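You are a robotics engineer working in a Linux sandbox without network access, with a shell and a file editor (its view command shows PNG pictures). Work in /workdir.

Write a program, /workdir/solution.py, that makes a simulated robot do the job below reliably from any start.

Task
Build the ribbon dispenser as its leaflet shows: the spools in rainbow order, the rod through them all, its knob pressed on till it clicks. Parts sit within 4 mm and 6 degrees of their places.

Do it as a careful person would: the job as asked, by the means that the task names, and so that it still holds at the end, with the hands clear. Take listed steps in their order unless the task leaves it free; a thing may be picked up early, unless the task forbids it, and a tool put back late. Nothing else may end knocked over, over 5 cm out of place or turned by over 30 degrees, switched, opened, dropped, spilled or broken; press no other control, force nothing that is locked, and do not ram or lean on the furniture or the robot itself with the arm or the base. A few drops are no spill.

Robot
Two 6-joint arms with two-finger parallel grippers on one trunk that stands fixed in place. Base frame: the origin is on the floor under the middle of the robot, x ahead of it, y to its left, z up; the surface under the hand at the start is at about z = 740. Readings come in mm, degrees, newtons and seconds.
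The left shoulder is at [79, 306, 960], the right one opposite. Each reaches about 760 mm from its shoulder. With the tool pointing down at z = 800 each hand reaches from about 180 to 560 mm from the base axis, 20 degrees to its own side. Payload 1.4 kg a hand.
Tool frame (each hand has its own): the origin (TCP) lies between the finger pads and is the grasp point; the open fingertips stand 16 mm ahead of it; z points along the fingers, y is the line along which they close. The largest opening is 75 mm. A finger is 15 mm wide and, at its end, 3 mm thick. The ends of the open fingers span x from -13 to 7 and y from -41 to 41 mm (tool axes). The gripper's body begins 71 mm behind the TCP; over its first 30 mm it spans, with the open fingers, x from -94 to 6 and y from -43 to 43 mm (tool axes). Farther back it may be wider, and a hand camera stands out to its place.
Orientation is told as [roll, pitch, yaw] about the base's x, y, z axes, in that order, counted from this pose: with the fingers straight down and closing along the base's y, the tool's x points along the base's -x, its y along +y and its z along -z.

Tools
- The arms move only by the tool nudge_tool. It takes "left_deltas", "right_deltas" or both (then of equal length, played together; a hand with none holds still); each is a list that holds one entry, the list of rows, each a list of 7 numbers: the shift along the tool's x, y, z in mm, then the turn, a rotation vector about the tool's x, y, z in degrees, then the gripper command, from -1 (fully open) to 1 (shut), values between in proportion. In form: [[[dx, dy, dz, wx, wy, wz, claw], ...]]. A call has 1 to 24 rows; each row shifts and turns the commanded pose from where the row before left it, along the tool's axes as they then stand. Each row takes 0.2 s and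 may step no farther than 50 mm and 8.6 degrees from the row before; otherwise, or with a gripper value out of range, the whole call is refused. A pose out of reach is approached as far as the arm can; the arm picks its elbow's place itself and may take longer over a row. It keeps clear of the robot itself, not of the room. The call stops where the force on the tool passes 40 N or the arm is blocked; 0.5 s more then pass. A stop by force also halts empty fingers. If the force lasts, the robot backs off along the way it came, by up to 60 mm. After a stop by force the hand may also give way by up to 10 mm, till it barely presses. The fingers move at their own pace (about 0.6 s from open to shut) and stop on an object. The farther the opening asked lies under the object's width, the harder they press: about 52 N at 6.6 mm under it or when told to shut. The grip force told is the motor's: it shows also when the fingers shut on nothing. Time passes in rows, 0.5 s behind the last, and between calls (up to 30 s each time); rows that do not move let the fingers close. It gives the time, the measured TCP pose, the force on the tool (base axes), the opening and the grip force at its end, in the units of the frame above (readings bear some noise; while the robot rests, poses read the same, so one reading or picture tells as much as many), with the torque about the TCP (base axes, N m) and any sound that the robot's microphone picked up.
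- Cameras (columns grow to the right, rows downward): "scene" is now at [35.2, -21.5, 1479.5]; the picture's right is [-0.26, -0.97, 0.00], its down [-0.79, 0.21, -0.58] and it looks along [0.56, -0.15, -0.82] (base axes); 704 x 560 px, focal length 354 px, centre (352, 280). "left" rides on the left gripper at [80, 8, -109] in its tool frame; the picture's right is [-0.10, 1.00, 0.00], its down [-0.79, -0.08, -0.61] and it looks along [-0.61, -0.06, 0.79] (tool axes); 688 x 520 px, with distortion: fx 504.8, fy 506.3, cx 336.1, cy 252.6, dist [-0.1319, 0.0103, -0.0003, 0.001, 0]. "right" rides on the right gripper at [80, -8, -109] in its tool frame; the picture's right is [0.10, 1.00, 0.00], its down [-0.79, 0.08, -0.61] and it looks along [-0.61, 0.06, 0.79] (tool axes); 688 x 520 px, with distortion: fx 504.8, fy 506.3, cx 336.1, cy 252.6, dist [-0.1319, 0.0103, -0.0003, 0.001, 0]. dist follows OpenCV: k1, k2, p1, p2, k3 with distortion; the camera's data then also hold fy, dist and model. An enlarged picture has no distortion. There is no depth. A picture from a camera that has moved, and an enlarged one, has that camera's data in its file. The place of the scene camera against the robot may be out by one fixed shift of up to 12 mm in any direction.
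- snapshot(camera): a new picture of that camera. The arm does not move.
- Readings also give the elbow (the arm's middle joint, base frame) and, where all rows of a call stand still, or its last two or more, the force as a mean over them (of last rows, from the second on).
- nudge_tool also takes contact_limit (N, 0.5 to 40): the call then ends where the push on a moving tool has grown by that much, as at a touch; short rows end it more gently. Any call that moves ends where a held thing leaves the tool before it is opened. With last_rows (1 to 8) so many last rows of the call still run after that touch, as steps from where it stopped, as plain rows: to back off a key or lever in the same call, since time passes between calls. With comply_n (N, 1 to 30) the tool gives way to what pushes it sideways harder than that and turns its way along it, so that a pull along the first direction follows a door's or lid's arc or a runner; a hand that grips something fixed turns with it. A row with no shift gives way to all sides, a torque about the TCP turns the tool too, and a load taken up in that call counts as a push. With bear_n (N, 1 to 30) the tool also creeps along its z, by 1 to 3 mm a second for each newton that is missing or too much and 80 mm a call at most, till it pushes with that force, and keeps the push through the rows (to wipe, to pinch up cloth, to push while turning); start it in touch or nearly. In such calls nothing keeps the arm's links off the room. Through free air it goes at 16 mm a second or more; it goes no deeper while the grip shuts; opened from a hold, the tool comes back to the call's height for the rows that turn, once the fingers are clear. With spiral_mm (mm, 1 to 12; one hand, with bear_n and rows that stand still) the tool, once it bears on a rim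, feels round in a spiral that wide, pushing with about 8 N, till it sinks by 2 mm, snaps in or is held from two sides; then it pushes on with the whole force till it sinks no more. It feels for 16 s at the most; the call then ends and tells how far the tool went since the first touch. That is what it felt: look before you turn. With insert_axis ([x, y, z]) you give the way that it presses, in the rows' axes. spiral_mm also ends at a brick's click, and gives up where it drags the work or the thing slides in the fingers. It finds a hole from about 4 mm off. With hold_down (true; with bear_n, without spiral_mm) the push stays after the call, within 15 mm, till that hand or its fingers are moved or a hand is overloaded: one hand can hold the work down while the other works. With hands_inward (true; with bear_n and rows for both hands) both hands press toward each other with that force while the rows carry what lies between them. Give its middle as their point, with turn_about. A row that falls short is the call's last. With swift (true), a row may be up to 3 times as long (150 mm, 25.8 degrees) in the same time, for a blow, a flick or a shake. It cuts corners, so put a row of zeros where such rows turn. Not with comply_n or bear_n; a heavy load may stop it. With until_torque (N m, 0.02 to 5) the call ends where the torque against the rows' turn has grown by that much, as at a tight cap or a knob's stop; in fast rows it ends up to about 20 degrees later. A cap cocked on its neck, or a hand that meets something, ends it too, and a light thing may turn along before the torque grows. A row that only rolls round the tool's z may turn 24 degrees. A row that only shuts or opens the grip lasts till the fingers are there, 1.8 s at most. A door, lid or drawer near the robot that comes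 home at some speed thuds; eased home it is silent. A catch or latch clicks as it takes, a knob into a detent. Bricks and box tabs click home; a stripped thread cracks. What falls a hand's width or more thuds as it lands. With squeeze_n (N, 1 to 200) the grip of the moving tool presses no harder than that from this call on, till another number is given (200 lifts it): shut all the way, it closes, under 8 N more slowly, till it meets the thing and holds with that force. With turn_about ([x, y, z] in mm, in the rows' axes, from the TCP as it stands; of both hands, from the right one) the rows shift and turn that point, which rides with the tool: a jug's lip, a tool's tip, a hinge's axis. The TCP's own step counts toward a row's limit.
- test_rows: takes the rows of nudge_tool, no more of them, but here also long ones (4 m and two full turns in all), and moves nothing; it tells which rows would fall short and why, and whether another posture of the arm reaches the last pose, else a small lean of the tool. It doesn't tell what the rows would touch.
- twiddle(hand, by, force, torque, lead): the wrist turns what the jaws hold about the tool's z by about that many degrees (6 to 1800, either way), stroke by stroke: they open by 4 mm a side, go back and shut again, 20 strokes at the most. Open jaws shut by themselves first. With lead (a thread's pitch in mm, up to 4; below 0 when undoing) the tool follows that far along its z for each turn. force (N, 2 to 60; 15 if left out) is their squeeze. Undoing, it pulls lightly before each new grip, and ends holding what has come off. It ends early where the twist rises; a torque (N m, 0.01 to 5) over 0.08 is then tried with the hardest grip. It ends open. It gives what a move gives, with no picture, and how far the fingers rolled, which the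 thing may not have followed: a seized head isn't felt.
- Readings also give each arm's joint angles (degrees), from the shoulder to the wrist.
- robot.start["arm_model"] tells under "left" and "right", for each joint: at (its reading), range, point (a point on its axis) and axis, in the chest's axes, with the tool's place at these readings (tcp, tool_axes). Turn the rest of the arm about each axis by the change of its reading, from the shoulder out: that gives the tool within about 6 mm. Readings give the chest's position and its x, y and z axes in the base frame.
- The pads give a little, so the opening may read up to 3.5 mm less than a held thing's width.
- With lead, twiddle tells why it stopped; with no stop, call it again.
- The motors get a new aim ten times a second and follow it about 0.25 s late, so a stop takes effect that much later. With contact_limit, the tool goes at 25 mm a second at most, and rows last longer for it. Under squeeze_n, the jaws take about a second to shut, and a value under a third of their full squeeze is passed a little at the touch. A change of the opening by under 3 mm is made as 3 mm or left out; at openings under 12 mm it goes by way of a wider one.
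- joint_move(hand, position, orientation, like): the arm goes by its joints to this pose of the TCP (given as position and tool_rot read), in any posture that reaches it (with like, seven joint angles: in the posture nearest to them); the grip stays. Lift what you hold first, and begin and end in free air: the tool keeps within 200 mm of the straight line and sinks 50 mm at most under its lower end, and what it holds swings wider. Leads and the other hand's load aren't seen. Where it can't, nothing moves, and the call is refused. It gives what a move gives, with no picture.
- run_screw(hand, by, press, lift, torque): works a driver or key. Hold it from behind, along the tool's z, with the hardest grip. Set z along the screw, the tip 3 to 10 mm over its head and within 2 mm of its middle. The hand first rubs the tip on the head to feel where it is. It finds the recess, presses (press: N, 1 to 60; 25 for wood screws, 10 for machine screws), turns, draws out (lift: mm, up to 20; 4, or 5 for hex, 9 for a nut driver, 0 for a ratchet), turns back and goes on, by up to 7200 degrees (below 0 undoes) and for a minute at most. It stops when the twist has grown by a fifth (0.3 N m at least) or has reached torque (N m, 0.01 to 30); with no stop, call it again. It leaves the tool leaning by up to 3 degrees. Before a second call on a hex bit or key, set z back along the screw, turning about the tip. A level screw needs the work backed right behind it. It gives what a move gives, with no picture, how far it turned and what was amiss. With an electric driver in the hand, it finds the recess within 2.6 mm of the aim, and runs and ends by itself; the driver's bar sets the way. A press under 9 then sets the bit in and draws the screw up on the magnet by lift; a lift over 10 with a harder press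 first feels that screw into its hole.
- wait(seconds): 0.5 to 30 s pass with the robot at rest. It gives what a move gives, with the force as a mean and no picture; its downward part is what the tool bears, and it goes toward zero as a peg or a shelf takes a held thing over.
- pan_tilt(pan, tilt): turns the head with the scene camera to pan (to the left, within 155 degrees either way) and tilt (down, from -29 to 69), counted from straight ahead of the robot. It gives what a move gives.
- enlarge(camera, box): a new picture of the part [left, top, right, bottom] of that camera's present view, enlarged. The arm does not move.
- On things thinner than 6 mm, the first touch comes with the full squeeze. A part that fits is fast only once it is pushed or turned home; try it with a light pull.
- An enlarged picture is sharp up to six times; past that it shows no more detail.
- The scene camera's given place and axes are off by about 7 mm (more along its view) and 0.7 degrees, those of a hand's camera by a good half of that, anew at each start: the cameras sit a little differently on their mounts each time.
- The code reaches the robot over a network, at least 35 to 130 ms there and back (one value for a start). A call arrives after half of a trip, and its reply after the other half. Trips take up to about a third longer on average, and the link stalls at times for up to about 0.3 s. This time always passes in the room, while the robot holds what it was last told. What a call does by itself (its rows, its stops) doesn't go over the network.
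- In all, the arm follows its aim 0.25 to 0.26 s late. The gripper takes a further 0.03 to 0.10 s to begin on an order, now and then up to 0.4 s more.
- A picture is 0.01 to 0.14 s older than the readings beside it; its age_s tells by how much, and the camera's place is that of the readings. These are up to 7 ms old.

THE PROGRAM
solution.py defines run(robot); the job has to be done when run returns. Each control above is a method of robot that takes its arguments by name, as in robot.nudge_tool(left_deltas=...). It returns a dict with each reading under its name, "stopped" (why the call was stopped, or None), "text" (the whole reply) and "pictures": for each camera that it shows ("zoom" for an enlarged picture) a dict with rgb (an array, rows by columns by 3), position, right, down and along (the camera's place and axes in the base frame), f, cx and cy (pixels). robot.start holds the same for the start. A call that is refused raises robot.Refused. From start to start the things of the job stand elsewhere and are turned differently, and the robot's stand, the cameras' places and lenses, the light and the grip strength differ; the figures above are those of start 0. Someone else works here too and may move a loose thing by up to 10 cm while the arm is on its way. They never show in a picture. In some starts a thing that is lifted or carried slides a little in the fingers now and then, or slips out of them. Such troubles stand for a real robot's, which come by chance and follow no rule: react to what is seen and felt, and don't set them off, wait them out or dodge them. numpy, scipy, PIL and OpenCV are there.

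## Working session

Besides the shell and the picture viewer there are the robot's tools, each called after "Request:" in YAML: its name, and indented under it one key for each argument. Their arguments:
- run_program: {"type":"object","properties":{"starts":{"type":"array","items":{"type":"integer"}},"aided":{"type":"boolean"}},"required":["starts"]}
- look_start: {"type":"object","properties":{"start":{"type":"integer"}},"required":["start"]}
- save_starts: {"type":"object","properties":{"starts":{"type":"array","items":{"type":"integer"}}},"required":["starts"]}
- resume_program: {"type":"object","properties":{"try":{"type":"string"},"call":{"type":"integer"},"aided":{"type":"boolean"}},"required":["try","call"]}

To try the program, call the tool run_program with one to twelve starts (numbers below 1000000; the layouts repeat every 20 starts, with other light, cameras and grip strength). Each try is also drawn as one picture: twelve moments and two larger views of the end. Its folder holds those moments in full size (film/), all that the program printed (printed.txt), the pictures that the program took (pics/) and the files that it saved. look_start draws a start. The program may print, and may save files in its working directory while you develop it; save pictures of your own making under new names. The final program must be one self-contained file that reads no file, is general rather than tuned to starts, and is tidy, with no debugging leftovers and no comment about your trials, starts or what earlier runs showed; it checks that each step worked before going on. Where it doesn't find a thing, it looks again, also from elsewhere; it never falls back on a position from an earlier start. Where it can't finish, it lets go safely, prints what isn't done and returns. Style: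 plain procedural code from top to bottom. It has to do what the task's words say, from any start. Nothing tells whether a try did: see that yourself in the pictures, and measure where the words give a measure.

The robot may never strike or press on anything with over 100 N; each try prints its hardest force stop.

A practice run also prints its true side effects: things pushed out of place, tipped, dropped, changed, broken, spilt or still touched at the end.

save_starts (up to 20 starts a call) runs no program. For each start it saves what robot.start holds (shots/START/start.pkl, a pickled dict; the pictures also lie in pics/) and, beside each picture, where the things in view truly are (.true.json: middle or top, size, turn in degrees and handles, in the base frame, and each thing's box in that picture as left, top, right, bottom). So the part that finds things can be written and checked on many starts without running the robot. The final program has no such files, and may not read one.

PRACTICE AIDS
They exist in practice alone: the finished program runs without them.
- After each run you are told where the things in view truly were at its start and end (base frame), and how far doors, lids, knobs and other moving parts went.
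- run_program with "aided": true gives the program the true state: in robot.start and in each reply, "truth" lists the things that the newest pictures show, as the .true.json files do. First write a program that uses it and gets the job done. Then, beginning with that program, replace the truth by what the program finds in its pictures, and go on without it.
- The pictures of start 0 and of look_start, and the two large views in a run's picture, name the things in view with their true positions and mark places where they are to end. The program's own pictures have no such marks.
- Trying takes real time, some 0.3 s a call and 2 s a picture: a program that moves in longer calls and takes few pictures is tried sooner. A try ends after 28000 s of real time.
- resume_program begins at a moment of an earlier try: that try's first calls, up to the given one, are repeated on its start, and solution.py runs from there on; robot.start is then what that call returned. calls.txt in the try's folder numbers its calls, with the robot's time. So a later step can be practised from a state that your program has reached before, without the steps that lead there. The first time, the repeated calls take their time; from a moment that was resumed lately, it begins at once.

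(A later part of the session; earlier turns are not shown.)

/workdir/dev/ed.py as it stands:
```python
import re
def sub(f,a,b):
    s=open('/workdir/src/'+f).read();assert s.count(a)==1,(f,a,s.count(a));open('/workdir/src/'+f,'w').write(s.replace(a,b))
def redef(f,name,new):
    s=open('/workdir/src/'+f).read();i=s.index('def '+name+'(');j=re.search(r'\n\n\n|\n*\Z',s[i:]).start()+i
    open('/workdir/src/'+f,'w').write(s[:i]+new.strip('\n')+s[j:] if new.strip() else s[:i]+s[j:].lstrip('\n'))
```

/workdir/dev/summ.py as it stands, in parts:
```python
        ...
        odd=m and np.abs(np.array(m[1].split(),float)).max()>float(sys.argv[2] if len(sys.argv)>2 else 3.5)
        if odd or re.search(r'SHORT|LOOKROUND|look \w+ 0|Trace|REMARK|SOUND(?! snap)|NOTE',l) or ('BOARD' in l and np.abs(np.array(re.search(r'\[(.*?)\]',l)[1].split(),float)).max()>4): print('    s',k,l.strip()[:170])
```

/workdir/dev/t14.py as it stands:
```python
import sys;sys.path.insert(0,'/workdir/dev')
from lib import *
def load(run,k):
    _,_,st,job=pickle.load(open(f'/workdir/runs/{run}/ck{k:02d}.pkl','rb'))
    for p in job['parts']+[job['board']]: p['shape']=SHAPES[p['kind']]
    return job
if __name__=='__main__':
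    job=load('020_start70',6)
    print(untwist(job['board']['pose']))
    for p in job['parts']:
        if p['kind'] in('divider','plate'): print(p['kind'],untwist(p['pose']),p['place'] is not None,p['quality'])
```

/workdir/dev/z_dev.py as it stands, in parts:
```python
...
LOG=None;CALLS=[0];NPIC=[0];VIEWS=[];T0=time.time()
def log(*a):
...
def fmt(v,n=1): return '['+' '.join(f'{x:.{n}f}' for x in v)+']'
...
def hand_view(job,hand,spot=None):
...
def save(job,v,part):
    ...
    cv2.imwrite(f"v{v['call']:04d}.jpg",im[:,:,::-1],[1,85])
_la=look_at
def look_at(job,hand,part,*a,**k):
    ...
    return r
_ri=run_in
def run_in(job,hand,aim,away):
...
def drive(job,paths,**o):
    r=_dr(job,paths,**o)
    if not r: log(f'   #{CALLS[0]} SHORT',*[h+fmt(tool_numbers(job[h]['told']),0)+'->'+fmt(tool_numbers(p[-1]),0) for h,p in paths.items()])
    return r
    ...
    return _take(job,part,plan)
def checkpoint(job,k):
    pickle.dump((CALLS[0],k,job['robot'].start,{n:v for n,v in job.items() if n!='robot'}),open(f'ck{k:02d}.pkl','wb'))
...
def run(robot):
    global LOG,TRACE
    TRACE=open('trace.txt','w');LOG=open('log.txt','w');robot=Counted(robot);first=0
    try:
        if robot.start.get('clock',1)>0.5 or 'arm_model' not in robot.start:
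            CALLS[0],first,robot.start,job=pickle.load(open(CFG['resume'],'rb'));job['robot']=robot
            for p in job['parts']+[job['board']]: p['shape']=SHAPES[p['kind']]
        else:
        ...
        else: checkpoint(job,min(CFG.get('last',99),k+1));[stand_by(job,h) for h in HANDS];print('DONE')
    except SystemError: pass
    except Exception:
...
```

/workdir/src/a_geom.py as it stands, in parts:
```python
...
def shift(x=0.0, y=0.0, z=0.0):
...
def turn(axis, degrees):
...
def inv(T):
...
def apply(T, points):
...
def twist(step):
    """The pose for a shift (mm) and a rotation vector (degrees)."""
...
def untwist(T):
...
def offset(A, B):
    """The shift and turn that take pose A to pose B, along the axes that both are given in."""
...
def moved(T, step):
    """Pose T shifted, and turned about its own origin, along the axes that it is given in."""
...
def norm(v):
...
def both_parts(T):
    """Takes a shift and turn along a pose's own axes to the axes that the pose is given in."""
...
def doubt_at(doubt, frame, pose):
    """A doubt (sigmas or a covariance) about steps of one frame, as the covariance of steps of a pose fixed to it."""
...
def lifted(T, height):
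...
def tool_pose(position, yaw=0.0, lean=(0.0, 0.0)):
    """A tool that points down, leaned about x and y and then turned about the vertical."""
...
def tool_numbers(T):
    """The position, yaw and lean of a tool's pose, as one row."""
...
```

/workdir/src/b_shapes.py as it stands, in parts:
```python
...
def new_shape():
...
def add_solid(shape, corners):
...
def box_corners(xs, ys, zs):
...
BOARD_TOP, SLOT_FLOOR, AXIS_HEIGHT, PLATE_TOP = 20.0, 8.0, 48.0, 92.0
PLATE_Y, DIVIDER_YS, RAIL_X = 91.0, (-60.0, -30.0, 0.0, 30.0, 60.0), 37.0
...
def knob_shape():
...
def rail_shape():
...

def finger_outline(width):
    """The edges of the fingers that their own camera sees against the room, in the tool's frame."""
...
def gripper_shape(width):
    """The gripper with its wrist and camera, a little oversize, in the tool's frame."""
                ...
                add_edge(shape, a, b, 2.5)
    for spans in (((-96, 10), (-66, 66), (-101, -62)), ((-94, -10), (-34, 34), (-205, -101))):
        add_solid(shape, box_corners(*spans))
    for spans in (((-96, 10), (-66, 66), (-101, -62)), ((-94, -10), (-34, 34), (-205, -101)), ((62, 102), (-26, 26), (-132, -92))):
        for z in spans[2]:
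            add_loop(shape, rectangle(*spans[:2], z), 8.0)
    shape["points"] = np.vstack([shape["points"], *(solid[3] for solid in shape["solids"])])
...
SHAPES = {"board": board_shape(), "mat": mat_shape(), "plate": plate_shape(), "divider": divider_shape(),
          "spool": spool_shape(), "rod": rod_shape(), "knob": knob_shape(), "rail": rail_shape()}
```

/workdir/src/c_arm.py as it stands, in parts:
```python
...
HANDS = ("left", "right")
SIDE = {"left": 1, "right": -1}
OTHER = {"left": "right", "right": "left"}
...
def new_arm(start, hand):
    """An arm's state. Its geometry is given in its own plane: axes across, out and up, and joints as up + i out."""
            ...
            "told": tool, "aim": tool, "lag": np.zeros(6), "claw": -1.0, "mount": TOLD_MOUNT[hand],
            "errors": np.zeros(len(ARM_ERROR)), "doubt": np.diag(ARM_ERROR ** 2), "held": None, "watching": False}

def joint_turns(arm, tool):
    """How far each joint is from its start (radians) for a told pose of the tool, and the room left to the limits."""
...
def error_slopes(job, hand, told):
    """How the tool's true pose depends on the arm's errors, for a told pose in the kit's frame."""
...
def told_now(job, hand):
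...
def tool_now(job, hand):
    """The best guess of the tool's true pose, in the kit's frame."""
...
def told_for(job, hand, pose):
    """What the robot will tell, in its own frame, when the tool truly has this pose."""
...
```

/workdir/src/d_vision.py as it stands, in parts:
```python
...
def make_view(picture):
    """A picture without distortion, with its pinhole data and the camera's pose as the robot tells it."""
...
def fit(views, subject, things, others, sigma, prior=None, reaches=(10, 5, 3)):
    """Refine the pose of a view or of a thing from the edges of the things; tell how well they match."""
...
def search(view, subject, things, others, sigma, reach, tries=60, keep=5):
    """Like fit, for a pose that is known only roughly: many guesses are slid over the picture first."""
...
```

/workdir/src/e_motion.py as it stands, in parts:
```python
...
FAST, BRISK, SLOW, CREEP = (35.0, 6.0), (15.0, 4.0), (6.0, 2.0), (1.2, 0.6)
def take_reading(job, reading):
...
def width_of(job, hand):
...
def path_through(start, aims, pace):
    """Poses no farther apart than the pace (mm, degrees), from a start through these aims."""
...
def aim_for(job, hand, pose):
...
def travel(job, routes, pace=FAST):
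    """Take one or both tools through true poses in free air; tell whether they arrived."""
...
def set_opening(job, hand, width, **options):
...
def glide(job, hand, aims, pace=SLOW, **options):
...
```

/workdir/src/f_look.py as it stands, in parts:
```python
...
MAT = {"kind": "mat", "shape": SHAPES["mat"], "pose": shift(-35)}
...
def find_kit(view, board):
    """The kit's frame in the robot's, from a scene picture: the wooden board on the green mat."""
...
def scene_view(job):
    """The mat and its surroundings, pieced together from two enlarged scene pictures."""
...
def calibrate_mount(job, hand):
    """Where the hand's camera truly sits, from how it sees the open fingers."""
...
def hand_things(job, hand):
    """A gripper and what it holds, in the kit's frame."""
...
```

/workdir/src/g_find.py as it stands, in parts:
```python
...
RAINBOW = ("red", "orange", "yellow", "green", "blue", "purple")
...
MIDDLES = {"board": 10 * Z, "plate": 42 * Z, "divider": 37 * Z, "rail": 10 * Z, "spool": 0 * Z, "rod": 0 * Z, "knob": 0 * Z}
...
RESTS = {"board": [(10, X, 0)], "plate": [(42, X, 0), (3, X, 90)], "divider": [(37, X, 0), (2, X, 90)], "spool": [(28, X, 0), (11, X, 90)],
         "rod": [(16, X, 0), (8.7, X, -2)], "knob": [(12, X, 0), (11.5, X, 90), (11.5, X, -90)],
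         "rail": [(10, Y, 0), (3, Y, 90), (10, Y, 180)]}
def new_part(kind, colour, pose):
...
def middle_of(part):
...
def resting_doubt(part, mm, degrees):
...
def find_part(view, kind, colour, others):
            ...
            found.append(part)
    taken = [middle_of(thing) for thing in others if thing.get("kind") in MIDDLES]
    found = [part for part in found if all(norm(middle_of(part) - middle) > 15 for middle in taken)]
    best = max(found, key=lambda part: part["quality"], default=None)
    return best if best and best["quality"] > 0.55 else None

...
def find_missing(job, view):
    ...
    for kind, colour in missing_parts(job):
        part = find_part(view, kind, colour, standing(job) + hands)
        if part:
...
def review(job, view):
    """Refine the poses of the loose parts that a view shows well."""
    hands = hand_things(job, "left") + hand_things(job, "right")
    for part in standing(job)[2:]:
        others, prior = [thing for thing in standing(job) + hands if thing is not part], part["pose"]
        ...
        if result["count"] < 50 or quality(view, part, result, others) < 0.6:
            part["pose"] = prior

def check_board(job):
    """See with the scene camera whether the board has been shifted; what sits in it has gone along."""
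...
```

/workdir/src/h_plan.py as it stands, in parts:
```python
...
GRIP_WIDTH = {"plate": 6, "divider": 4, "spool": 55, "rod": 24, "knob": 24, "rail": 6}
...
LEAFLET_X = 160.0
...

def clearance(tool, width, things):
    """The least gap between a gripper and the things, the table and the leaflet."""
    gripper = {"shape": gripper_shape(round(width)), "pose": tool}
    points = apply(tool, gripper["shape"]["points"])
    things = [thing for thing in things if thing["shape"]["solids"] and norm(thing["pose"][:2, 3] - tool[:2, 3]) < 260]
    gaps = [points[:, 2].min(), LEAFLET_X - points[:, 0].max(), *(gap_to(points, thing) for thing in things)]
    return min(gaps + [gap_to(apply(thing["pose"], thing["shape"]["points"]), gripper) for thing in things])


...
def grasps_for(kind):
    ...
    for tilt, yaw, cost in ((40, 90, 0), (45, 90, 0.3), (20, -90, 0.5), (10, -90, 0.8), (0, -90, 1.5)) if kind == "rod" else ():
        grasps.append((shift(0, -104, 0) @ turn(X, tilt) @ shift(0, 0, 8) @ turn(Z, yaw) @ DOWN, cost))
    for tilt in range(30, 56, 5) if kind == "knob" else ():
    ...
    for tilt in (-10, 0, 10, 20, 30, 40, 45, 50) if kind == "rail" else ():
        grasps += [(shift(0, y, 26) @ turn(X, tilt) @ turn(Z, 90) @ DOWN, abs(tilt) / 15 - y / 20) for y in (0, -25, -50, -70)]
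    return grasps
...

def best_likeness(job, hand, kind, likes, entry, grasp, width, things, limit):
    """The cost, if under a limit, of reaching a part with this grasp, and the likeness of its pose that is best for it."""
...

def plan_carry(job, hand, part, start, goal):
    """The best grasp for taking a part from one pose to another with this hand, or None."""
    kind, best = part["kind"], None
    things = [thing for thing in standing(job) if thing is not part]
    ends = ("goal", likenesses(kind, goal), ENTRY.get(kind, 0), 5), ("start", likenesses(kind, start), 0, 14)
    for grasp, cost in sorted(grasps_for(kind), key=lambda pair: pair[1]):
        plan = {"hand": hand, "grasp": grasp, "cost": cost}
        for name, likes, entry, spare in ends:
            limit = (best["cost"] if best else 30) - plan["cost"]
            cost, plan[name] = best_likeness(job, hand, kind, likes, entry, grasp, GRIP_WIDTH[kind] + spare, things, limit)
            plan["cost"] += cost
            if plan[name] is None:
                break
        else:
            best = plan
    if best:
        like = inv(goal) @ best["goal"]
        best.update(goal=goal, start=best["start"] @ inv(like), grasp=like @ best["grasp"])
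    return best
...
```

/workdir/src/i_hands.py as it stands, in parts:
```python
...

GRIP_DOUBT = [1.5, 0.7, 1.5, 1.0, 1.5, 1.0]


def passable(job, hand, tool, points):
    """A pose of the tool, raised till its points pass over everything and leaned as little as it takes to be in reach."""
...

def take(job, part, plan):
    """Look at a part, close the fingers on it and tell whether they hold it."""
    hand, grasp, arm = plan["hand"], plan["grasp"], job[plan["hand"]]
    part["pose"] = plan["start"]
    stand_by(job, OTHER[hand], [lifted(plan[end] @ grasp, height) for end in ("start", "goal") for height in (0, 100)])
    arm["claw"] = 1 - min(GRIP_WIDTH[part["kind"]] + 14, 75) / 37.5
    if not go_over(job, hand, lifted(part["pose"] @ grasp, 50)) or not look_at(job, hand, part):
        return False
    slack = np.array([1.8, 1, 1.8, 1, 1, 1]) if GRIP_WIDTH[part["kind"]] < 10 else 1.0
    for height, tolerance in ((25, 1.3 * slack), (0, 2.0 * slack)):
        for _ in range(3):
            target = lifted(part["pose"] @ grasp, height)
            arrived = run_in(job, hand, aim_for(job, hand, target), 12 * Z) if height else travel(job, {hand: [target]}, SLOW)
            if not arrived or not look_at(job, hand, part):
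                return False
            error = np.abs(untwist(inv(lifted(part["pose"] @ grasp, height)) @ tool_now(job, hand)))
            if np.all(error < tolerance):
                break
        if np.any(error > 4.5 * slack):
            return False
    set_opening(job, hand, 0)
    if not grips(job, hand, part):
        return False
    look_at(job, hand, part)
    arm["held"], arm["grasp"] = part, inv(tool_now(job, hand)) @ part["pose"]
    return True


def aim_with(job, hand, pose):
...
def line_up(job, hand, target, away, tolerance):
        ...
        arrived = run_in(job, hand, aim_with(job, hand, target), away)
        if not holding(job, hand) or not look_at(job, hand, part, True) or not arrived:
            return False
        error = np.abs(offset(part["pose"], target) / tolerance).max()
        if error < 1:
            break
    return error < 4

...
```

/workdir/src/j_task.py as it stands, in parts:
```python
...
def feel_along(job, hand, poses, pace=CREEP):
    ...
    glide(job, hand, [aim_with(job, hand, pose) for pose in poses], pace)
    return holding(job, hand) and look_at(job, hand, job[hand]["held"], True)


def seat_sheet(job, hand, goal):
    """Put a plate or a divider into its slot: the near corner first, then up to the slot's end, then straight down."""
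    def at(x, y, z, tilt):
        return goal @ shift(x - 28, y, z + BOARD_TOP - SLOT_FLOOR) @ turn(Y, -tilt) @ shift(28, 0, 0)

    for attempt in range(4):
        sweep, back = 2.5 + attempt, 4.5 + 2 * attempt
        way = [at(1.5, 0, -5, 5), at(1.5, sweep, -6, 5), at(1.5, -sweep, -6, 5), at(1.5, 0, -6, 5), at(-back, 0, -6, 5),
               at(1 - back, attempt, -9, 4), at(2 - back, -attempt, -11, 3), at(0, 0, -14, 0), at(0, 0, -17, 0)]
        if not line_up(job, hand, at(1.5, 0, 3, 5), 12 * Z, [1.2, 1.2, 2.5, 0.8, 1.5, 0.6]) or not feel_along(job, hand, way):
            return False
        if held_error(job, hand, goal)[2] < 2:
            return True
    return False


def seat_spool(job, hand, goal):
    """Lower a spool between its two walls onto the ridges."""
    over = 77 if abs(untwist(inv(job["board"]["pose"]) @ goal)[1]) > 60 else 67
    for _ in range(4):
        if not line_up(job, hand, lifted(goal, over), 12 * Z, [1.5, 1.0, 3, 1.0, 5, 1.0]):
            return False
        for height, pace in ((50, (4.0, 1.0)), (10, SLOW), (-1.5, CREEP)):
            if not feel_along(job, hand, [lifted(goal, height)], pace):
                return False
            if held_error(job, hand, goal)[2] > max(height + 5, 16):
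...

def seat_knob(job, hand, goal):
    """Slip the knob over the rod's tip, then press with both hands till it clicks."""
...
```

View /workdir/pics/a.png

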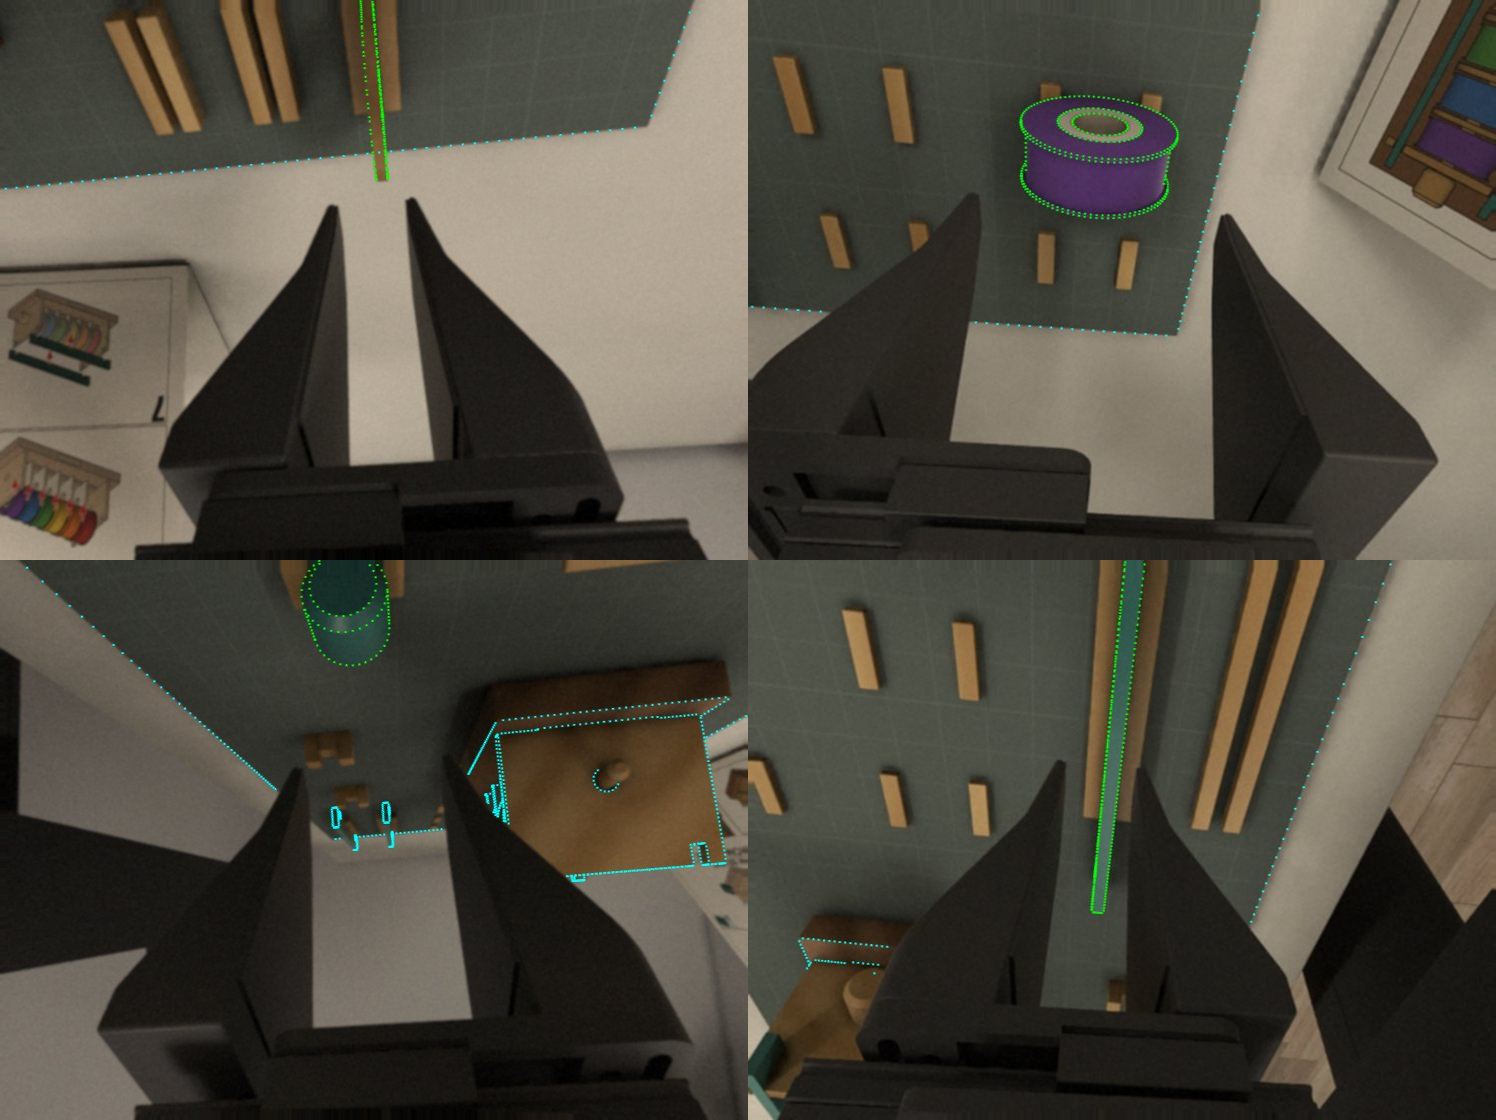

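```bash
cd /workdir && cat > /tmp/e1.py <<'E'
import sys;sys.path.insert(0,'/workdir/dev')
from ed import *
import re
# ---- shapes
sub('b_shapes.py','''    for spans in (((-96, 10), (-66, 66), (-101, -62)), ((-94, -10), (-34, 34), (-205, -101))):
        add_solid(shape, box_corners(*spans))
    for spans in (((-96, 10), (-66, 66), (-101, -62)), ((-94, -10), (-34, 34), (-205, -101)), ((62, 102), (-26, 26), (-132, -92))):
        for z in spans[2]:
''','''    body, wrist, camera = ((-96, 10), (-47, 47), (-101, -64)), ((-94, -10), (-34, 34), (-205, -101)), ((62, 102), (-26, 26), (-132, -92))
    for spans in (body, wrist):
        add_solid(shape, box_corners(*spans))
    for spans in (body, wrist, camera):
        for z in spans[2]:
''')
sub('b_shapes.py','''def finger_outline(width):''','''def trunk_shape():
    """The block that the arms stand on, in the robot's frame."""
    shape = new_shape()
    add_solid(shape, box_corners((-62, 160), (-400, 400), (700, 880)))
    return shape


def finger_outline(width):''')
sub('b_shapes.py','''"knob": knob_shape(), "rail": rail_shape()}''','''"knob": knob_shape(), "rail": rail_shape()}
TRUNK = {"shape": trunk_shape(), "pose": np.eye(4)}


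def gap_to(points, thing):
    """How far the nearest of these points is from a thing; below zero if it is inside."""
    local, gap = apply(inv(thing["pose"]), points), 50.0
    for planes, middle, radius, _ in thing["shape"]["solids"]:
        near = local[np.sum((local - middle) ** 2, axis=1) < (radius + 15) ** 2]
        if len(near):
            gap = min(gap, (near @ planes[:, :3].T + planes[:, 3]).max(1).min())
    return gap


def gap_between(one, other):
    return min(gap_to(apply(a["pose"], a["shape"]["points"]), b) for a, b in ((one, other), (other, one)))''')
redef('h_plan.py','gap_to','')
# ---- looking
redef('f_look.py','standing','''
def resting(job):
    """The known parts that are in neither hand."""
    return [part for part in job["parts"] if not any(part is job[hand]["held"] for hand in HANDS)]


def standing(job):
    return [job["board"], MAT, *resting(job)]
''')
for f in ('g_find.py','k_run.py'):
    s=open('/workdir/src/'+f).read().replace('standing(job)[2:]','resting(job)');open('/workdir/src/'+f,'w').write(s)
sub('g_find.py','''    taken = [middle_of(thing) for thing in others if thing.get("kind") in MIDDLES]
    found = [part for part in found if all(norm(middle_of(part) - middle) > 15 for middle in taken)]
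''','''    taken = [thing for thing in others if thing.get("kind") in MIDDLES]
    found = [part for part in found if part["quality"] > 0.55
             and all(norm(middle_of(part) - middle_of(thing)) > 15 and gap_between(part, thing) > -2.5 for thing in taken)]
''')
sub('g_find.py','''    best = max(found, key=lambda part: part["quality"], default=None)
    return best if best and best["quality"] > 0.55 else None''','''    return max(found, key=lambda part: part["quality"], default=None)''')
# ---- planning
redef('h_plan.py','clearance','''
def clearance(tool, width, things):
    """The least gap between a gripper and the things, the table and the leaflet."""
    gripper = {"shape": gripper_shape(round(width)), "pose": tool}
    points = apply(tool, gripper["shape"]["points"])
    near = [thing for thing in things if thing["shape"]["solids"] and norm(thing["pose"][:2, 3] - tool[:2, 3]) < 260]
    return min(points[:, 2].min(), LEAFLET_X - points[:, 0].max(), *(gap_between(gripper, thing) for thing in near))
''')
redef('h_plan.py','room_at','''
def room_at(job, hand, tool, width=75):
    """The room (degrees or mm) that a true pose of the tool leaves to the limits of the arm and to the trunk."""
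    told = job["kit"] @ tool
    room = joint_turns(job[hand], told)[1]
    if -12 < room < 35 or room > 0 and told[0, 3] < 340:
        told = told_for(job, hand, tool)
        room = min(joint_turns(job[hand], told)[1], gap_to(apply(told, gripper_shape(width)["points"]), TRUNK))
    return room
''')
sub('h_plan.py','shift(0, -104, 0) @ turn(X, tilt) @ shift(0, 0, 8)','shift(0, -104, 0) @ turn(X, tilt) @ shift(0, 0, 5)')
sub('h_plan.py','shift(0, y, 26) @ turn(X, tilt)','shift(0, y, 25) @ turn(X, tilt)')
redef('h_plan.py','best_likeness','''
def ways_to_take(kind, pose):
    """The likenesses of a part's pose; a rail that stands close to something can also be tipped by the closing fingers."""
    leans = (0, -8, 8, -14, 14) if kind == "rail" else (0,)
    return [(like @ shift(0, 0, 14) @ turn(Y, lean) @ shift(0, 0, -14), cost + abs(lean) / 8)
            for lean in leans for like, cost in likenesses(kind, pose)]


def ways_in(kind, goal):
    """Moves of a part away from its goal that seating it takes; it comes in by the first."""
    moves = [shift(0, ENTRY.get(kind, 0), 0), np.eye(4)]
    if kind == "rail":
        moves.append(shift(0, 0, 35) @ goal @ turn(Y, -6 * np.sign(goal[0, 3])) @ inv(goal))
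    return moves


def best_tool(job, hand, kind, likes, moves, grasp, width, things, limit):
    """The cost, if under a limit, of reaching a part with this grasp, and the pose of the tool that is best for it."""
    best, lift = (limit, None), carry_lift(kind, likes[0][0])
    for like, cost in likes:
        tool = like @ grasp
        if cost < best[0] and tool[2, 2] < -0.4:
            room = room_at(job, hand, lifted(moves[0] @ tool, lift), width) + 4
            for move in moves:
                room = min(room, room_at(job, hand, move @ tool, width)) if room > 5 else room
            cost += max(0, 14 - room) / 3
            if room > 5 and cost < best[0]:
                gap = clearance(tool, width, things)
                cost += max(0, 3 - gap) + 3 * max(0, -gap) + 2 * sum(norm(offset(tool, failed)) < 7 for failed in job[hand]["failed"])
                best = (cost, tool) if gap > -2 and cost < best[0] else best
    return best
''')
redef('h_plan.py','plan_carry','''
def plan_carry(job, hand, part, start, goal):
    """The best way for this hand to take a part from one pose to another, as the tool's poses at both; or None."""
    kind, best = part["kind"], None
    things = [thing for thing in standing(job) if thing is not part]
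    ends = ("leave", likenesses(kind, goal), ways_in(kind, goal), 5), ("take", ways_to_take(kind, start), [np.eye(4)], 14)
    for grasp, cost in sorted(grasps_for(kind), key=lambda pair: pair[1]):
        plan = {"hand": hand, "cost": cost, "start": start, "goal": goal}
        for name, likes, moves, spare in ends:
            limit = (best["cost"] if best else 30) - plan["cost"]
            cost, plan[name] = best_tool(job, hand, kind, likes, moves, grasp, GRIP_WIDTH[kind] + spare, things, limit)
            plan["cost"] += cost
            if plan[name] is None:
                break
        else:
            best = plan
    return best
''')
sub('c_arm.py','"held": None, "watching": False}','"held": None, "watching": False, "failed": []}')
# ---- hands
sub('i_hands.py','GRIP_DOUBT = [1.5, 0.7, 1.5, 1.0, 1.5, 1.0]','GRIP_DOUBT = [1.5, 0.5, 1.5, 0.5, 1.5, 0.5]')
redef('i_hands.py','passable','''
def passable(job, hand, tool, points, radius=0.0):
    """A pose of the tool, moved out to a radius round the arm's foot, raised till its points pass over everything,
    and leaned as little as it takes to be in reach."""
    out = (tool[:3, 3] - foot_of(job, hand)) * (1, 1, 0)
    for lean in (*sorted(range(-30, 31, 2), key=abs), 0):
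        leaned = moved(tool, np.r_[out * max(0, radius - norm(out)), np.cross(out, Z) * lean] / norm(out))
        leaned = lifted(leaned, max(0, CLEAR_HEIGHT - apply(leaned, points)[:, 2].min()))
        if room_at(job, hand, leaned) > 1:
            break
    return leaned
''')
sub('i_hands.py','''def passable(''','''def foot_of(job, hand):
    return apply(inv(job["kit"]), job[hand]["plane"][:3, 3])


def passable(''')
redef('i_hands.py','go_over','''
def fly(job, hand, pose):
    """Take the tool up, across and down to a pose, so that it and what it holds pass over everything."""
    now = tool_now(job, hand)
    points = np.vstack([apply(inv(now) @ thing["pose"], thing["shape"]["points"]) for thing in hand_things(job, hand)])
    up, over = passable(job, hand, now, points), passable(job, hand, pose, points)
    radius = min(norm((end[:3, 3] - foot_of(job, hand))[:2]) for end in (up, over))
    across = [passable(job, hand, tool, points, radius) for tool in path_through(up, [over], FAST)]
    job[hand]["watching"] = False
    return travel(job, {hand: path_through(now, [up], FAST) + across + path_through(over, [pose], FAST)}, (45.0, 7.5))


def go_over(job, hand, pose):
    """Fly to a pose; if the arm does not get there, once more by way of the middle of its reach."""
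    middle = inv(job["kit"]) @ tool_pose((380, SIDE[hand] * 300, 960), tool_numbers(pose)[3] / 2)
    return fly(job, hand, pose) or not has_lost(job, hand) and fly(job, hand, middle) and fly(job, hand, pose)
''')
redef('i_hands.py','look_at','''
def between_pads(arm, grasp):
    """The nearest pose in the hand that the flat pads allow: a part can only slide and turn between them."""
    return twist(untwist(grasp @ inv(arm["planned"])) * [1, 0, 1, 0, 1, 0]) @ arm["planned"]


def measure(job, views, part, doubt):
    """Fit a part to views, from near its pose and, if need be, from farther round. Tell whether it was seen."""
    others = [thing for thing in standing(job) + hand_things(job, "left") + hand_things(job, "right") if thing is not part]
    prior = part["pose"] = doubt[0]
    result = fit(views, part, [part], others, doubt[1])
    if result["match"] < 0.65:
        first, part["pose"] = part["pose"], prior
        search(views[-1], part, [part], others, 9 * doubt[1], 50, 40, 4)
        second = fit(views, part, [part], others, 9 * doubt[1], prior)
        part["pose"], result = (part["pose"], second) if second["match"] > result["match"] + 0.05 else (first, result)
    part["quality"] = result["match"] * min(result["count"] / 15, 1)
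    if part["quality"] < 0.45:
        part["pose"] = prior
    return part["quality"] >= 0.45


def views_of(job, hand, part, watched):
    """What the hand's camera shows, and perhaps what the other's shows of a part over the board."""
    views = [hand_view(job, hand)]
    if watched and job[OTHER[hand]]["watching"]:
        views.append(hand_view(job, OTHER[hand], (middle_of(part) + (0, 0, BOARD_TOP)) / 2))
    return views[:1] + [view for view in views[1:] if min(view["match"], views[0]["match"]) > 0.45]


def look_at(job, hand, part, watched=False):
    """Measure a part, held or resting. Tell whether it was seen."""
    views, arm, tool = views_of(job, hand, part, watched), job[hand], tool_now(job, hand)
    if arm["held"] is not part:
        return measure(job, views, part, part["pose"], resting_doubt(part, 1.5, 1.5))
    prior = tool @ between_pads(arm, arm["grasp"])
    seen = measure(job, views, part, prior, doubt_at(GRIP_DOUBT, tool, prior))
    arm["grasp"] = inv(tool) @ part["pose"]
    return seen
'''.replace('def measure(job, views, part, doubt)','def measure(job, views, part, prior, doubt)').replace('prior = part["pose"] = doubt[0]','part["pose"] = prior').replace('doubt[1]','doubt'))
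redef('i_hands.py','holding','''
def has_lost(job, hand):
    return job[hand]["held"] is not None and not grips(job, hand, job[hand]["held"])
''')
redef('i_hands.py','take','''
def take(job, part, plan):
    """Look at a part, close the fingers on it and tell whether they hold it."""
    hand, arm, reach = plan["hand"], job[plan["hand"]], inv(plan["start"]) @ plan["take"]
    stand_by(job, OTHER[hand], [lifted(plan[end], height) for end in ("take", "leave") for height in (0, 100)])
    arm["claw"] = 1 - min(GRIP_WIDTH[part["kind"]] + 14, 75) / 37.5
    if not go_over(job, hand, lifted(part["pose"] @ reach, 50)) or not look_at(job, hand, part):
        return False
    slack = np.array([1.8, 1, 1.8, 1, 1, 1]) if part["kind"] in ("plate", "divider") else 1.0
    for height, tolerance in ((25, 1.3 * slack), (0, 2.0 * slack)):
        for _ in range(3):
            target = lifted(part["pose"] @ reach, height)
            arrived = run_in(job, hand, aim_for(job, hand, target), 12 * Z) if height else travel(job, {hand: [target]}, SLOW)
            if not arrived or not look_at(job, hand, part):
                return False
            error = np.abs(untwist(inv(lifted(part["pose"] @ reach, height)) @ tool_now(job, hand)))
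            if np.all(error < tolerance):
                break
        if np.any(error > 4.5 * slack):
            return False
    set_opening(job, hand, 0)
    if not grips(job, hand, part):
        return False
    arm["held"], arm["planned"] = part, inv(plan["leave"]) @ plan["goal"]
    arm["grasp"] = between_pads(arm, inv(tool_now(job, hand)) @ part["pose"] @ reach @ arm["planned"])
    part["pose"] = tool_now(job, hand) @ arm["grasp"]
    return True
''')
sub('i_hands.py','''        if not holding(job, hand) or not look_at(job, hand, part, True) or not arrived:
            return False
        error = np.abs(offset(part["pose"], target) / tolerance).max()
        if error < 1:
            break
    return error < 4''','''        if has_lost(job, hand) or not look_at(job, hand, part, True):
            return False
        error = np.abs(offset(part["pose"], target) / tolerance).max()
        if arrived and error < 1:
            break
    return error < 4''')
sub('j_task.py','return holding(job, hand) and look_at','return not has_lost(job, hand) and look_at')
redef('j_task.py','seat_sheet','''
def seat_sheet(job, hand, goal):
    """Put a plate or a divider into its slot: the near corner first, then up to the slot's end, then straight down."""
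    depth = BOARD_TOP - SLOT_FLOOR

    def at(x, y, z, tilt, yaw=0.0):
        return goal @ shift(x - 28, y, z + depth) @ turn(Z, yaw) @ turn(Y, -tilt) @ shift(28, 0, 0)

    for sweep in (2.5, 4, 5.5, 3):
        if not line_up(job, hand, at(1.5, 0, 3, 5), 12 * Z, [1.2, 1.2, 2.5, 0.8, 1.5, 0.6]):
            return False
        way = [at(1.5, 0, -5, 5), at(1.5, sweep, -6, 5), at(1.5, -sweep, -6, 5), at(1.5, 0, -6, 5), at(-3.5, 0, -7, 5), at(-2.5, 0, -11, 3)]
        for stir in (1.3, 1.8, 2.3, 0):
            if not feel_along(job, hand, [*way, at(0, 0, -14, 0), at(0, 0, -17, 0)]):
                return False
            near, far = apply(twist(held_error(job, hand, goal)), [-28 * X, 28 * X])
            if max(near[2], far[2]) < 2.5:
                return True
            if near[2] > depth - 0.7:
                break
            back, aside = -2 - 2.5 * stir, -np.clip(2 * far[1], -3, 3)
            way = [at(0, 0, -5, 5), at(back, aside, -7, 5, -stir), at(back, aside, -8, 3, stir), at(back, aside, -9, 2, -stir),
                   at(back / 2, 0, -12, 1)]
    return False
''')
redef('j_task.py','seat_knob','''
def slip_knob_on(job, hand, goal):
    """Slip the knob over the rod's tip; where it catches, stir it round under a light push."""
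    for stir in (0, 3, 4.5, 0, 6):
        if not line_up(job, hand, goal @ shift(0, ENTRY["knob"], 0), 12 * goal[:3, 1], [0.8, 3, 0.8, 1, 5, 1]):
            return False
        circles = [goal @ shift(stir * np.sin(19 * t), 10 - 6 * t, stir * np.cos(19 * t)) for t in np.linspace(0, 1, 40 if stir else 0)]
        if not feel_along(job, hand, [goal @ shift(0, 11, 0), *circles, goal], (2.0, 1.0)):
            return False
        if (held_error(job, hand, goal) - held_error(job, OTHER[hand], goal @ inv(KNOB_ON_ROD)))[1] < 8:
            return True
    return False


def press_together(job, inward):
    """Press both hands toward each other in small steps, each kept where it is, till there is a click."""
    rest, clicked = {hand: job[hand]["told"] for hand in HANDS}, False
    for _ in range(24):
        astray = {hand: offset(rest[hand], job[hand]["told"]) for hand in HANDS}
        drift = (astray["left"] + astray["right"]) / 2
        astray = {hand: astray[hand] + inward[hand] * (inward[hand] @ (drift / 2 - astray[hand])) for hand in HANDS}
        force = max(-inward[hand][:3] @ job["reading"][hand + "_ft_force"] for hand in HANDS)
        if clicked or force > 32 or max(np.abs(astray[hand]).max() for hand in HANDS) > 6:
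            break
        aims = {hand: moved(job[hand]["aim"], 6 * inward[hand] - 0.8 * astray[hand]) for hand in HANDS}
        drive(job, {hand: path_through(job[hand]["aim"], [aims[hand]], (2.0, 1.0)) for hand in HANDS})
        clicked = any(word in str(job["reading"].get("heard")) for word in ("snap", "click"))
    drive(job, {hand: path_through(job[hand]["aim"], [moved(rest[hand], job[hand]["lag"])], SLOW) for hand in HANDS})
    return clicked


def holds_together(job, inward):
    """Pull the hands lightly apart, and tell whether they stay together."""
    rest, aims = {hand: job[hand]["told"] for hand in HANDS}, {hand: job[hand]["aim"] for hand in HANDS}
    drive(job, {hand: path_through(aims[hand], [moved(aims[hand], -8 * inward[hand])], (2.0, 1.0)) for hand in HANDS})
    parted = -sum(inward[hand] @ offset(rest[hand], job[hand]["told"]) for hand in HANDS)
    drive(job, {hand: path_through(job[hand]["aim"], [aims[hand]], (2.0, 1.0)) for hand in HANDS})
    return parted < 3


def seat_knob(job, hand, goal):
    """Put the knob on the rod, which the other hand holds, and press till it clicks."""
    inward = {each: np.r_[-SIDE[each] * (job["kit"] @ goal)[:3, 1], 0, 0, 0] for each in HANDS}
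    for _ in range(3):
        if not slip_knob_on(job, hand, goal):
            return False
        if press_together(job, inward) or holds_together(job, inward):
            return True
    return False
''')
E
python3 /tmp/e1.py && cat > src/k_run.py <<'E'


# ---------------------------------------------------------------- the job as a whole

ENDS = [shift(0, y, SLOT_FLOOR) for y in (-PLATE_Y, PLATE_Y)]
SLOTS = [shift(0, y, SLOT_FLOOR) for y in DIVIDER_YS]
ROD = shift(0, -3, AXIS_HEIGHT)
WORKING_HANDS = {"rod": ("right",), "knob": ("left",)}

# The leaflet's steps: the part, its place on the board, and free places where it can change hands.
STEPS = [*(("plate", "wood", place, ENDS[k + 1:]) for k, place in enumerate(ENDS)),
         *(("divider", "white", place, SLOTS[k + 1:]) for k, place in enumerate(SLOTS)),
         *(("spool", colour, shift(0, 75 - 30 * k, AXIS_HEIGHT), []) for k, colour in enumerate(RAINBOW)),
         ("rod", "wood", ROD, []), ("knob", "teal", ROD @ KNOB_ON_ROD, []),
         *(("rail", "teal", shift(x, 0, PLATE_TOP - 20), []) for x in (RAIL_X, -RAIL_X))]


def forget(job, part):
    job["parts"] = [other for other in job["parts"] if other is not part]


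def loose_parts(job, kind, colour):
    return [part for part in resting(job) if (part["kind"], part["colour"]) == (kind, colour) and part["place"] is None]


def in_place(part, goal):
    """Whether a part is close enough to a goal, however it is flipped or rolled."""
    kind, cosines = part["kind"], np.diag(inv(goal) @ part["pose"])
    along = cosines[1] if kind in ("rod", "knob") else abs(cosines[1])
    upright = cosines[2] if kind in ("plate", "divider", "rail") else 1.0
    return norm(middle_of(part) - apply(goal, MIDDLES[kind])) < 3.6 and min(along, upright) > np.cos(np.radians(5.5))


def park(job):
    """Take the empty hands out of the scene camera's sight of the mat."""
    for hand in HANDS:
        if job[hand]["held"] is None:
            job[hand]["claw"] = -1.0
            go_over(job, hand, parked(job, hand))


def look_round(job, kind, colour):
    """Look for parts that are missed: with the scene camera, then with the hands' cameras from all round."""
    park(job)
    check_board(job)
    view = scene_view(job)
    review(job, view)
    find_missing(job, view)
    for x, y in ((x, y) for y in (420, 220) for x in (-150, 10)):
        for hand in HANDS:
            pose = tool_pose((x, SIDE[hand] * y, 240), -SIDE[hand] * 70)
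            if not loose_parts(job, kind, colour) and job[hand]["held"] is None and room_at(job, hand, pose) > 3:
                stand_by(job, OTHER[hand], [pose])
                go_over(job, hand, pose)
                find_missing(job, hand_view(job, hand))


def seat(job, hand, place):
    """Carry the held part over its place on the board and seat it."""
    part = job[hand]["held"]
    check_board(job)
    goal = job["board"]["pose"] @ place
    tool = goal @ inv(job[hand]["grasp"])
    over = lifted(ways_in(part["kind"], goal)[0] @ tool, carry_lift(part["kind"], goal))
    if not go_over(job, hand, over) or has_lost(job, hand):
        return False
    stand_by(job, OTHER[hand], [over, tool])
    return look_at(job, hand, part, True) and SEATERS[part["kind"]](job, hand, goal)


def see_seated(job, hand, part, goal):
    """Whether a part that has been let go is seen at its goal; if it is not, it is looked for where it was left."""
    views, found = views_of(job, hand, part, True), []
    for prior in (goal, part["pose"]):
        if measure(job, views, part, prior, doubt_at([1.5] * 6, shift(*middle_of(part)), prior)):
            found.append((part["quality"], part["pose"]))
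    if found:
        part["quality"], part["pose"] = max(found, key=lambda pair: pair[0])
    return bool(found) and in_place(part, goal)


def put(job, part, plan, place):
    """Take a part and seat it in a place on the board; tell whether it sits there. The rod is kept in the hand."""
    hand = plan["hand"]
    if not take(job, part, plan):
        return False
    glide(job, hand, [aim_with(job, hand, lifted(part["pose"], 16))])
    if not any(not has_lost(job, hand) and seat(job, hand, place) for _ in range(2)):
        return False
    if part["kind"] == "rod":
        return True
    for each in (hand, OTHER[hand]):
        if job[each]["held"] is not None:
            let_go(job, each)
    return see_seated(job, hand, part, job["board"]["pose"] @ place)


def hold_rod(job):
    """See to it that the right hand holds the threaded rod."""
    if job["right"]["held"] is not None:
        return True
    rod = next(part for part in job["parts"] if part["kind"] == "rod")
    plan = plan_carry(job, "right", rod, rod["pose"], job["board"]["pose"] @ ROD)
    return plan is not None and take(job, rod, plan)


def best_route(job, part, place, relays):
    """Plans that bring a part to a place, with the stop of each; None if there is no way."""
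    board, hands = job["board"]["pose"], WORKING_HANDS.get(part["kind"], HANDS)
    routes = [[(plan_carry(job, hand, part, part["pose"], board @ place), place)] for hand in hands]
    if all(plan is None or plan["cost"] > 2.5 for (plan, _), in routes):
        routes += [[(plan_carry(job, hand, part, part["pose"], board @ relay), relay),
                    (plan_carry(job, OTHER[hand], part, board @ relay, board @ place), place)] for hand in hands for relay in relays]
    return min((route for route in routes if all(plan for plan, _ in route)),
               key=lambda route: max(plan["cost"] for plan, _ in route) + len(route), default=None)


def empty_hands(job):
    """Leave in place what sits there, set down what else is held, and forget what has been lost."""
    for hand in HANDS:
        part = job[hand]["held"]
        if has_lost(job, hand):
            job[hand]["held"] = None
            forget(job, part)
        elif part is not None and part["place"] is None:
            raise SystemError("set down")
        if job[hand]["held"] is not None:
            let_go(job, hand)
        elif not job[hand]["watching"]:
            set_opening(job, hand, width_of(job, hand) + 10)
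            travel(job, {hand: [lifted(tool_now(job, hand), 50)]}, BRISK)


def fill(job, kind, colour, place, relays):
    """Do one step of the leaflet; tell whether it is done."""
    for _ in range(7):
        if not loose_parts(job, kind, colour):
            look_round(job, kind, colour)
        parts = sorted(loose_parts(job, kind, colour), key=lambda part: norm(middle_of(part) - place[:3, 3]) > 40 and 500 + middle_of(part) @ (1, 0.1, 0))
        part, route = next(((part, route) for part in parts for route in [best_route(job, part, place, relays)] if route), (None, None))
        for plan, stop in route or ():
            plan = plan_carry(job, plan["hand"], part, part["pose"], job["board"]["pose"] @ stop)
            if plan is None or kind == "knob" and not hold_rod(job):
                break
            if not put(job, part, plan, stop):
                job[plan["hand"]]["failed"] += [plan["take"], plan["leave"]]
                break
            if stop is place:
                part["place"] = place
                return True
        empty_hands(job)
        for each in [part] if route else parts:
            if each["pose"][2, 3] < 5 + RESTS[kind][0][0] - MIDDLES[kind][2] or each["quality"] < 0.45:
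                forget(job, each)
        look_round(job, kind, colour)
    return False


def begin(robot):
    job = {"robot": robot, "kit": np.eye(4), "board": new_part("board", "board", np.eye(4)), "parts": [],
           **{hand: new_arm(robot.start, hand) for hand in HANDS}}
    take_reading(job, robot.start)
    for hand in HANDS:
        calibrate_mount(job, hand)
    travel(job, {hand: [parked(job, hand)] for hand in HANDS})
    robot.pan_tilt(pan=0, tilt=62)
    job["scene"] = make_view(robot.snapshot(camera="scene")["pictures"]["scene"])
    job["kit"] = find_kit(job["scene"], job["board"])
    view = scene_view(job)
    search(view, view, standing(job), [], [4, 4, 4, 0.4, 0.4, 0.4], 16, 20, 3)
    job["scene"]["pose"] = view["pose"]
    find_missing(job, view)
    for hand in HANDS:
        for x, y, yaw, lean in ((-60, 100, -20, 15), (-60, 220, 25, 0)):
            go_over(job, hand, tool_pose((x, SIDE[hand] * y, 230), SIDE[hand] * yaw, (0, -lean)))
            view = hand_view(job, hand)
        review(job, view)
        find_missing(job, view)
        stand_by(job, hand)
        hand_view(job, hand)
    return job
E
python3 - <<'E'
s=open('/workdir/dev/z_dev.py').read()
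a=s.index('_la=look_at');b=s.index('_ri=run_in')
s=s[:a]+'''_me=measure
def measure(job,views,part,prior,doubt):
    hand=views[0]['hand'];held=job[hand]['held'] is part;r=_me(job,views,part,prior,doubt);tool=tool_now(job,hand)
    for v in views: save(job,v,part)
    log(f"   #{CALLS[0]} look {'held' if held else 'free'} {int(r)} q{part['quality']:.2f} m{fmt([v['match'] for v in views],2)} at {fmt(offset(np.eye(4),part['pose'] if part['pose'][0,0]>0 else part['pose']@turn(Z,180)))}",
        ('slid '+fmt(untwist(inv(tool)@part['pose']@inv(prior)@tool))) if held else 'tool '+fmt(apply(inv(part['pose']),tool[:3,3])),f"w{width_of(job,hand):.1f} F{fmt(job['reading'][hand+'_ft_force'],0)}")
    return r
_ss=see_seated
def see_seated(job,hand,part,goal):
    r=_ss(job,hand,part,goal)
    if not r: log('   NOTE not seated')
    return r
_pt=press_together
def press_together(job,inward):
    r=_pt(job,inward)
    if not r: log('   NOTE no click')
    return r
'''+s[b:]
a=s.index('    if not r: log(f\'   #{CALLS[0]} SHORT');b=s.index('def checkpoint')
s=s[:a]+'''    for h in paths:
        a=job[h];J=both_parts(job['kit'])@error_slopes(job,h,told_now(job,h))[:,:6]
        W=np.r_[np.array(job['reading'][h+'_ft_force'])*180/np.pi/1000,job['reading'][h+'_wrist_torque']]
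        print(*np.degrees(joint_turns(a,a['aim'])[0]-joint_turns(a,a['told'])[0]).round(2),*(J.T@W).round(3),*(J[2]*180/np.pi/1000).round(3),file=STIFF,flush=True)
    if not r:
        log(f'   #{CALLS[0]} SHORT',*[h+fmt(tool_numbers(job[h]['told']),0)+'->'+fmt(tool_numbers(p[-1]),0) for h,p in paths.items()])
        for h,p in paths.items():
            k=int(np.argmin([norm(offset(x,job[h]['aim'])) for x in p]));q=[job[h]['aim']]+p[k:k+4]
            try: log('      WHY',job['robot'].test_rows(**{h+'_deltas':[[[*untwist(inv(x)@y).tolist(),job[h]['claw']] for x,y in zip(q,q[1:])]]})['text'][:170])
            except job['robot'].Refused: pass
    return r
_take=take
def take(job,part,plan):
    log(f"  #{CALLS[0]} take {plan['hand']} {part['colour']} {part['kind']} cost {plan['cost']:.1f}",fmt(tool_numbers(plan['take']),0),'->',fmt(tool_numbers(plan['leave']),0))
    return _take(job,part,plan)
'''+s[b:]
s=s.replace("global LOG,TRACE\n    TRACE","global LOG,TRACE,STIFF\n    STIFF=open('stiff.txt','w');TRACE").replace("except SystemError: pass","except SystemError as e: print('SYS',e)")
s=s.replace("job['robot']=robot\n","job['robot']=robot;[job[h].setdefault('failed',[]) for h in HANDS]\n")
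open('/workdir/dev/z_dev.py','w').write(s)
E
sed -i 's/SHORT|LOOKROUND/SHORT|WHY|LOOKROUND/' dev/summ.py
cat > dev/t15.py <<'E'
from t14 import *
for run,k in (('020_start25',15),('020_start28',15),('020_start38',15),('020_start41',15),('020_start31',15),('020_start31',16)):
    job=load(run,k);[job[h].setdefault('failed',[]) for h in HANDS]
    for part in loose_parts(job,'rail','teal'):
        t=time.time();r=best_route(job,part,*STEPS[k][2:])
        print(run,k,untwist(part['pose']).round(0),r and [(p['hand'],round(p['cost'],1),tool_numbers(p['take']).round(0),tool_numbers(p['leave']).round(0)) for p,_ in r],round(time.time()-t,1))
E
cd dev && timeout 300 python3 -u t15.py | sed 's/array//g; s/np.float64//; s/  */ /g'; cd ..; dev/build.sh dev/z_dev.py
```

```text
020_start25 15 [-159. -265. -0. -0. -3. -0.] [('right', 1.8, ([-158., -265., 25., -90., -11., -0.]), ([37., 0., 97., 90., 0., 0.]))] 0.4
020_start25 15 [-109. -265. 0. -0. -1. -0.] [('right', 0.0, ([-110., -265., 25., 90., -1., 0.]), ([37., 0., 97., 90., 0., 0.]))] 0.2
020_start28 15 [-158. -266. -0. -0. -4. -0.] [('right', 1.8, ([-158., -266., 25., -90., -10., -0.]), ([37., 0., 97., 90., 0., 0.]))] 0.2
020_start28 15 [-108. -266. -0. -0. -5. 0.] [('right', 0.0, ([-110., -266., 25., 90., -5., 0.]), ([37., 0., 97., 90., 0., 0.]))] 0.2
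020_start38 15 [-159. -266. -0. -0. -3. -0.] [('right', 1.8, ([-158., -265., 25., -90., -11., -0.]), ([37., 0., 97., 90., 0., 0.]))] 0.4
020_start41 15 [ -85. -226. 0. 0. -5. 2.] [('right', 0.0, ([ -87., -226., 25., 93., -5., 0.]), ([37., 1., 97., 90., 0., 0.]))] 0.1
020_start41 15 [-159. -265. -0. -0. -2. -0.] [('right', 1.8, ([-158., -265., 25., -90., -12., -0.]), ([37., 1., 97., 90., 0., 0.]))] 0.2
020_start31 15 [-192. -251. -0. -0. -0. 0.] [('left', 4.6, ([-192., -226., 25., -90., 0., -50.]), ([ 37., 25., 97., -90., 0., -50.]))] 0.1
020_start31 15 [-110. -265. -0. -0. -0. -0.] [('right', (5.4), ([-110., -265., 25., 90., -0., -50.]), ([ 37., -0., 97., 90., 0., -50.]))] 0.1
020_start31 16 [-110. -265. -0. -0. -0. -0.] [('right', (2.1), ([-110., -265., 25., 90., -0., -30.]), ([-37., -0., 97., 90., 0., -30.]))] 0.2
1793 solution.py
```

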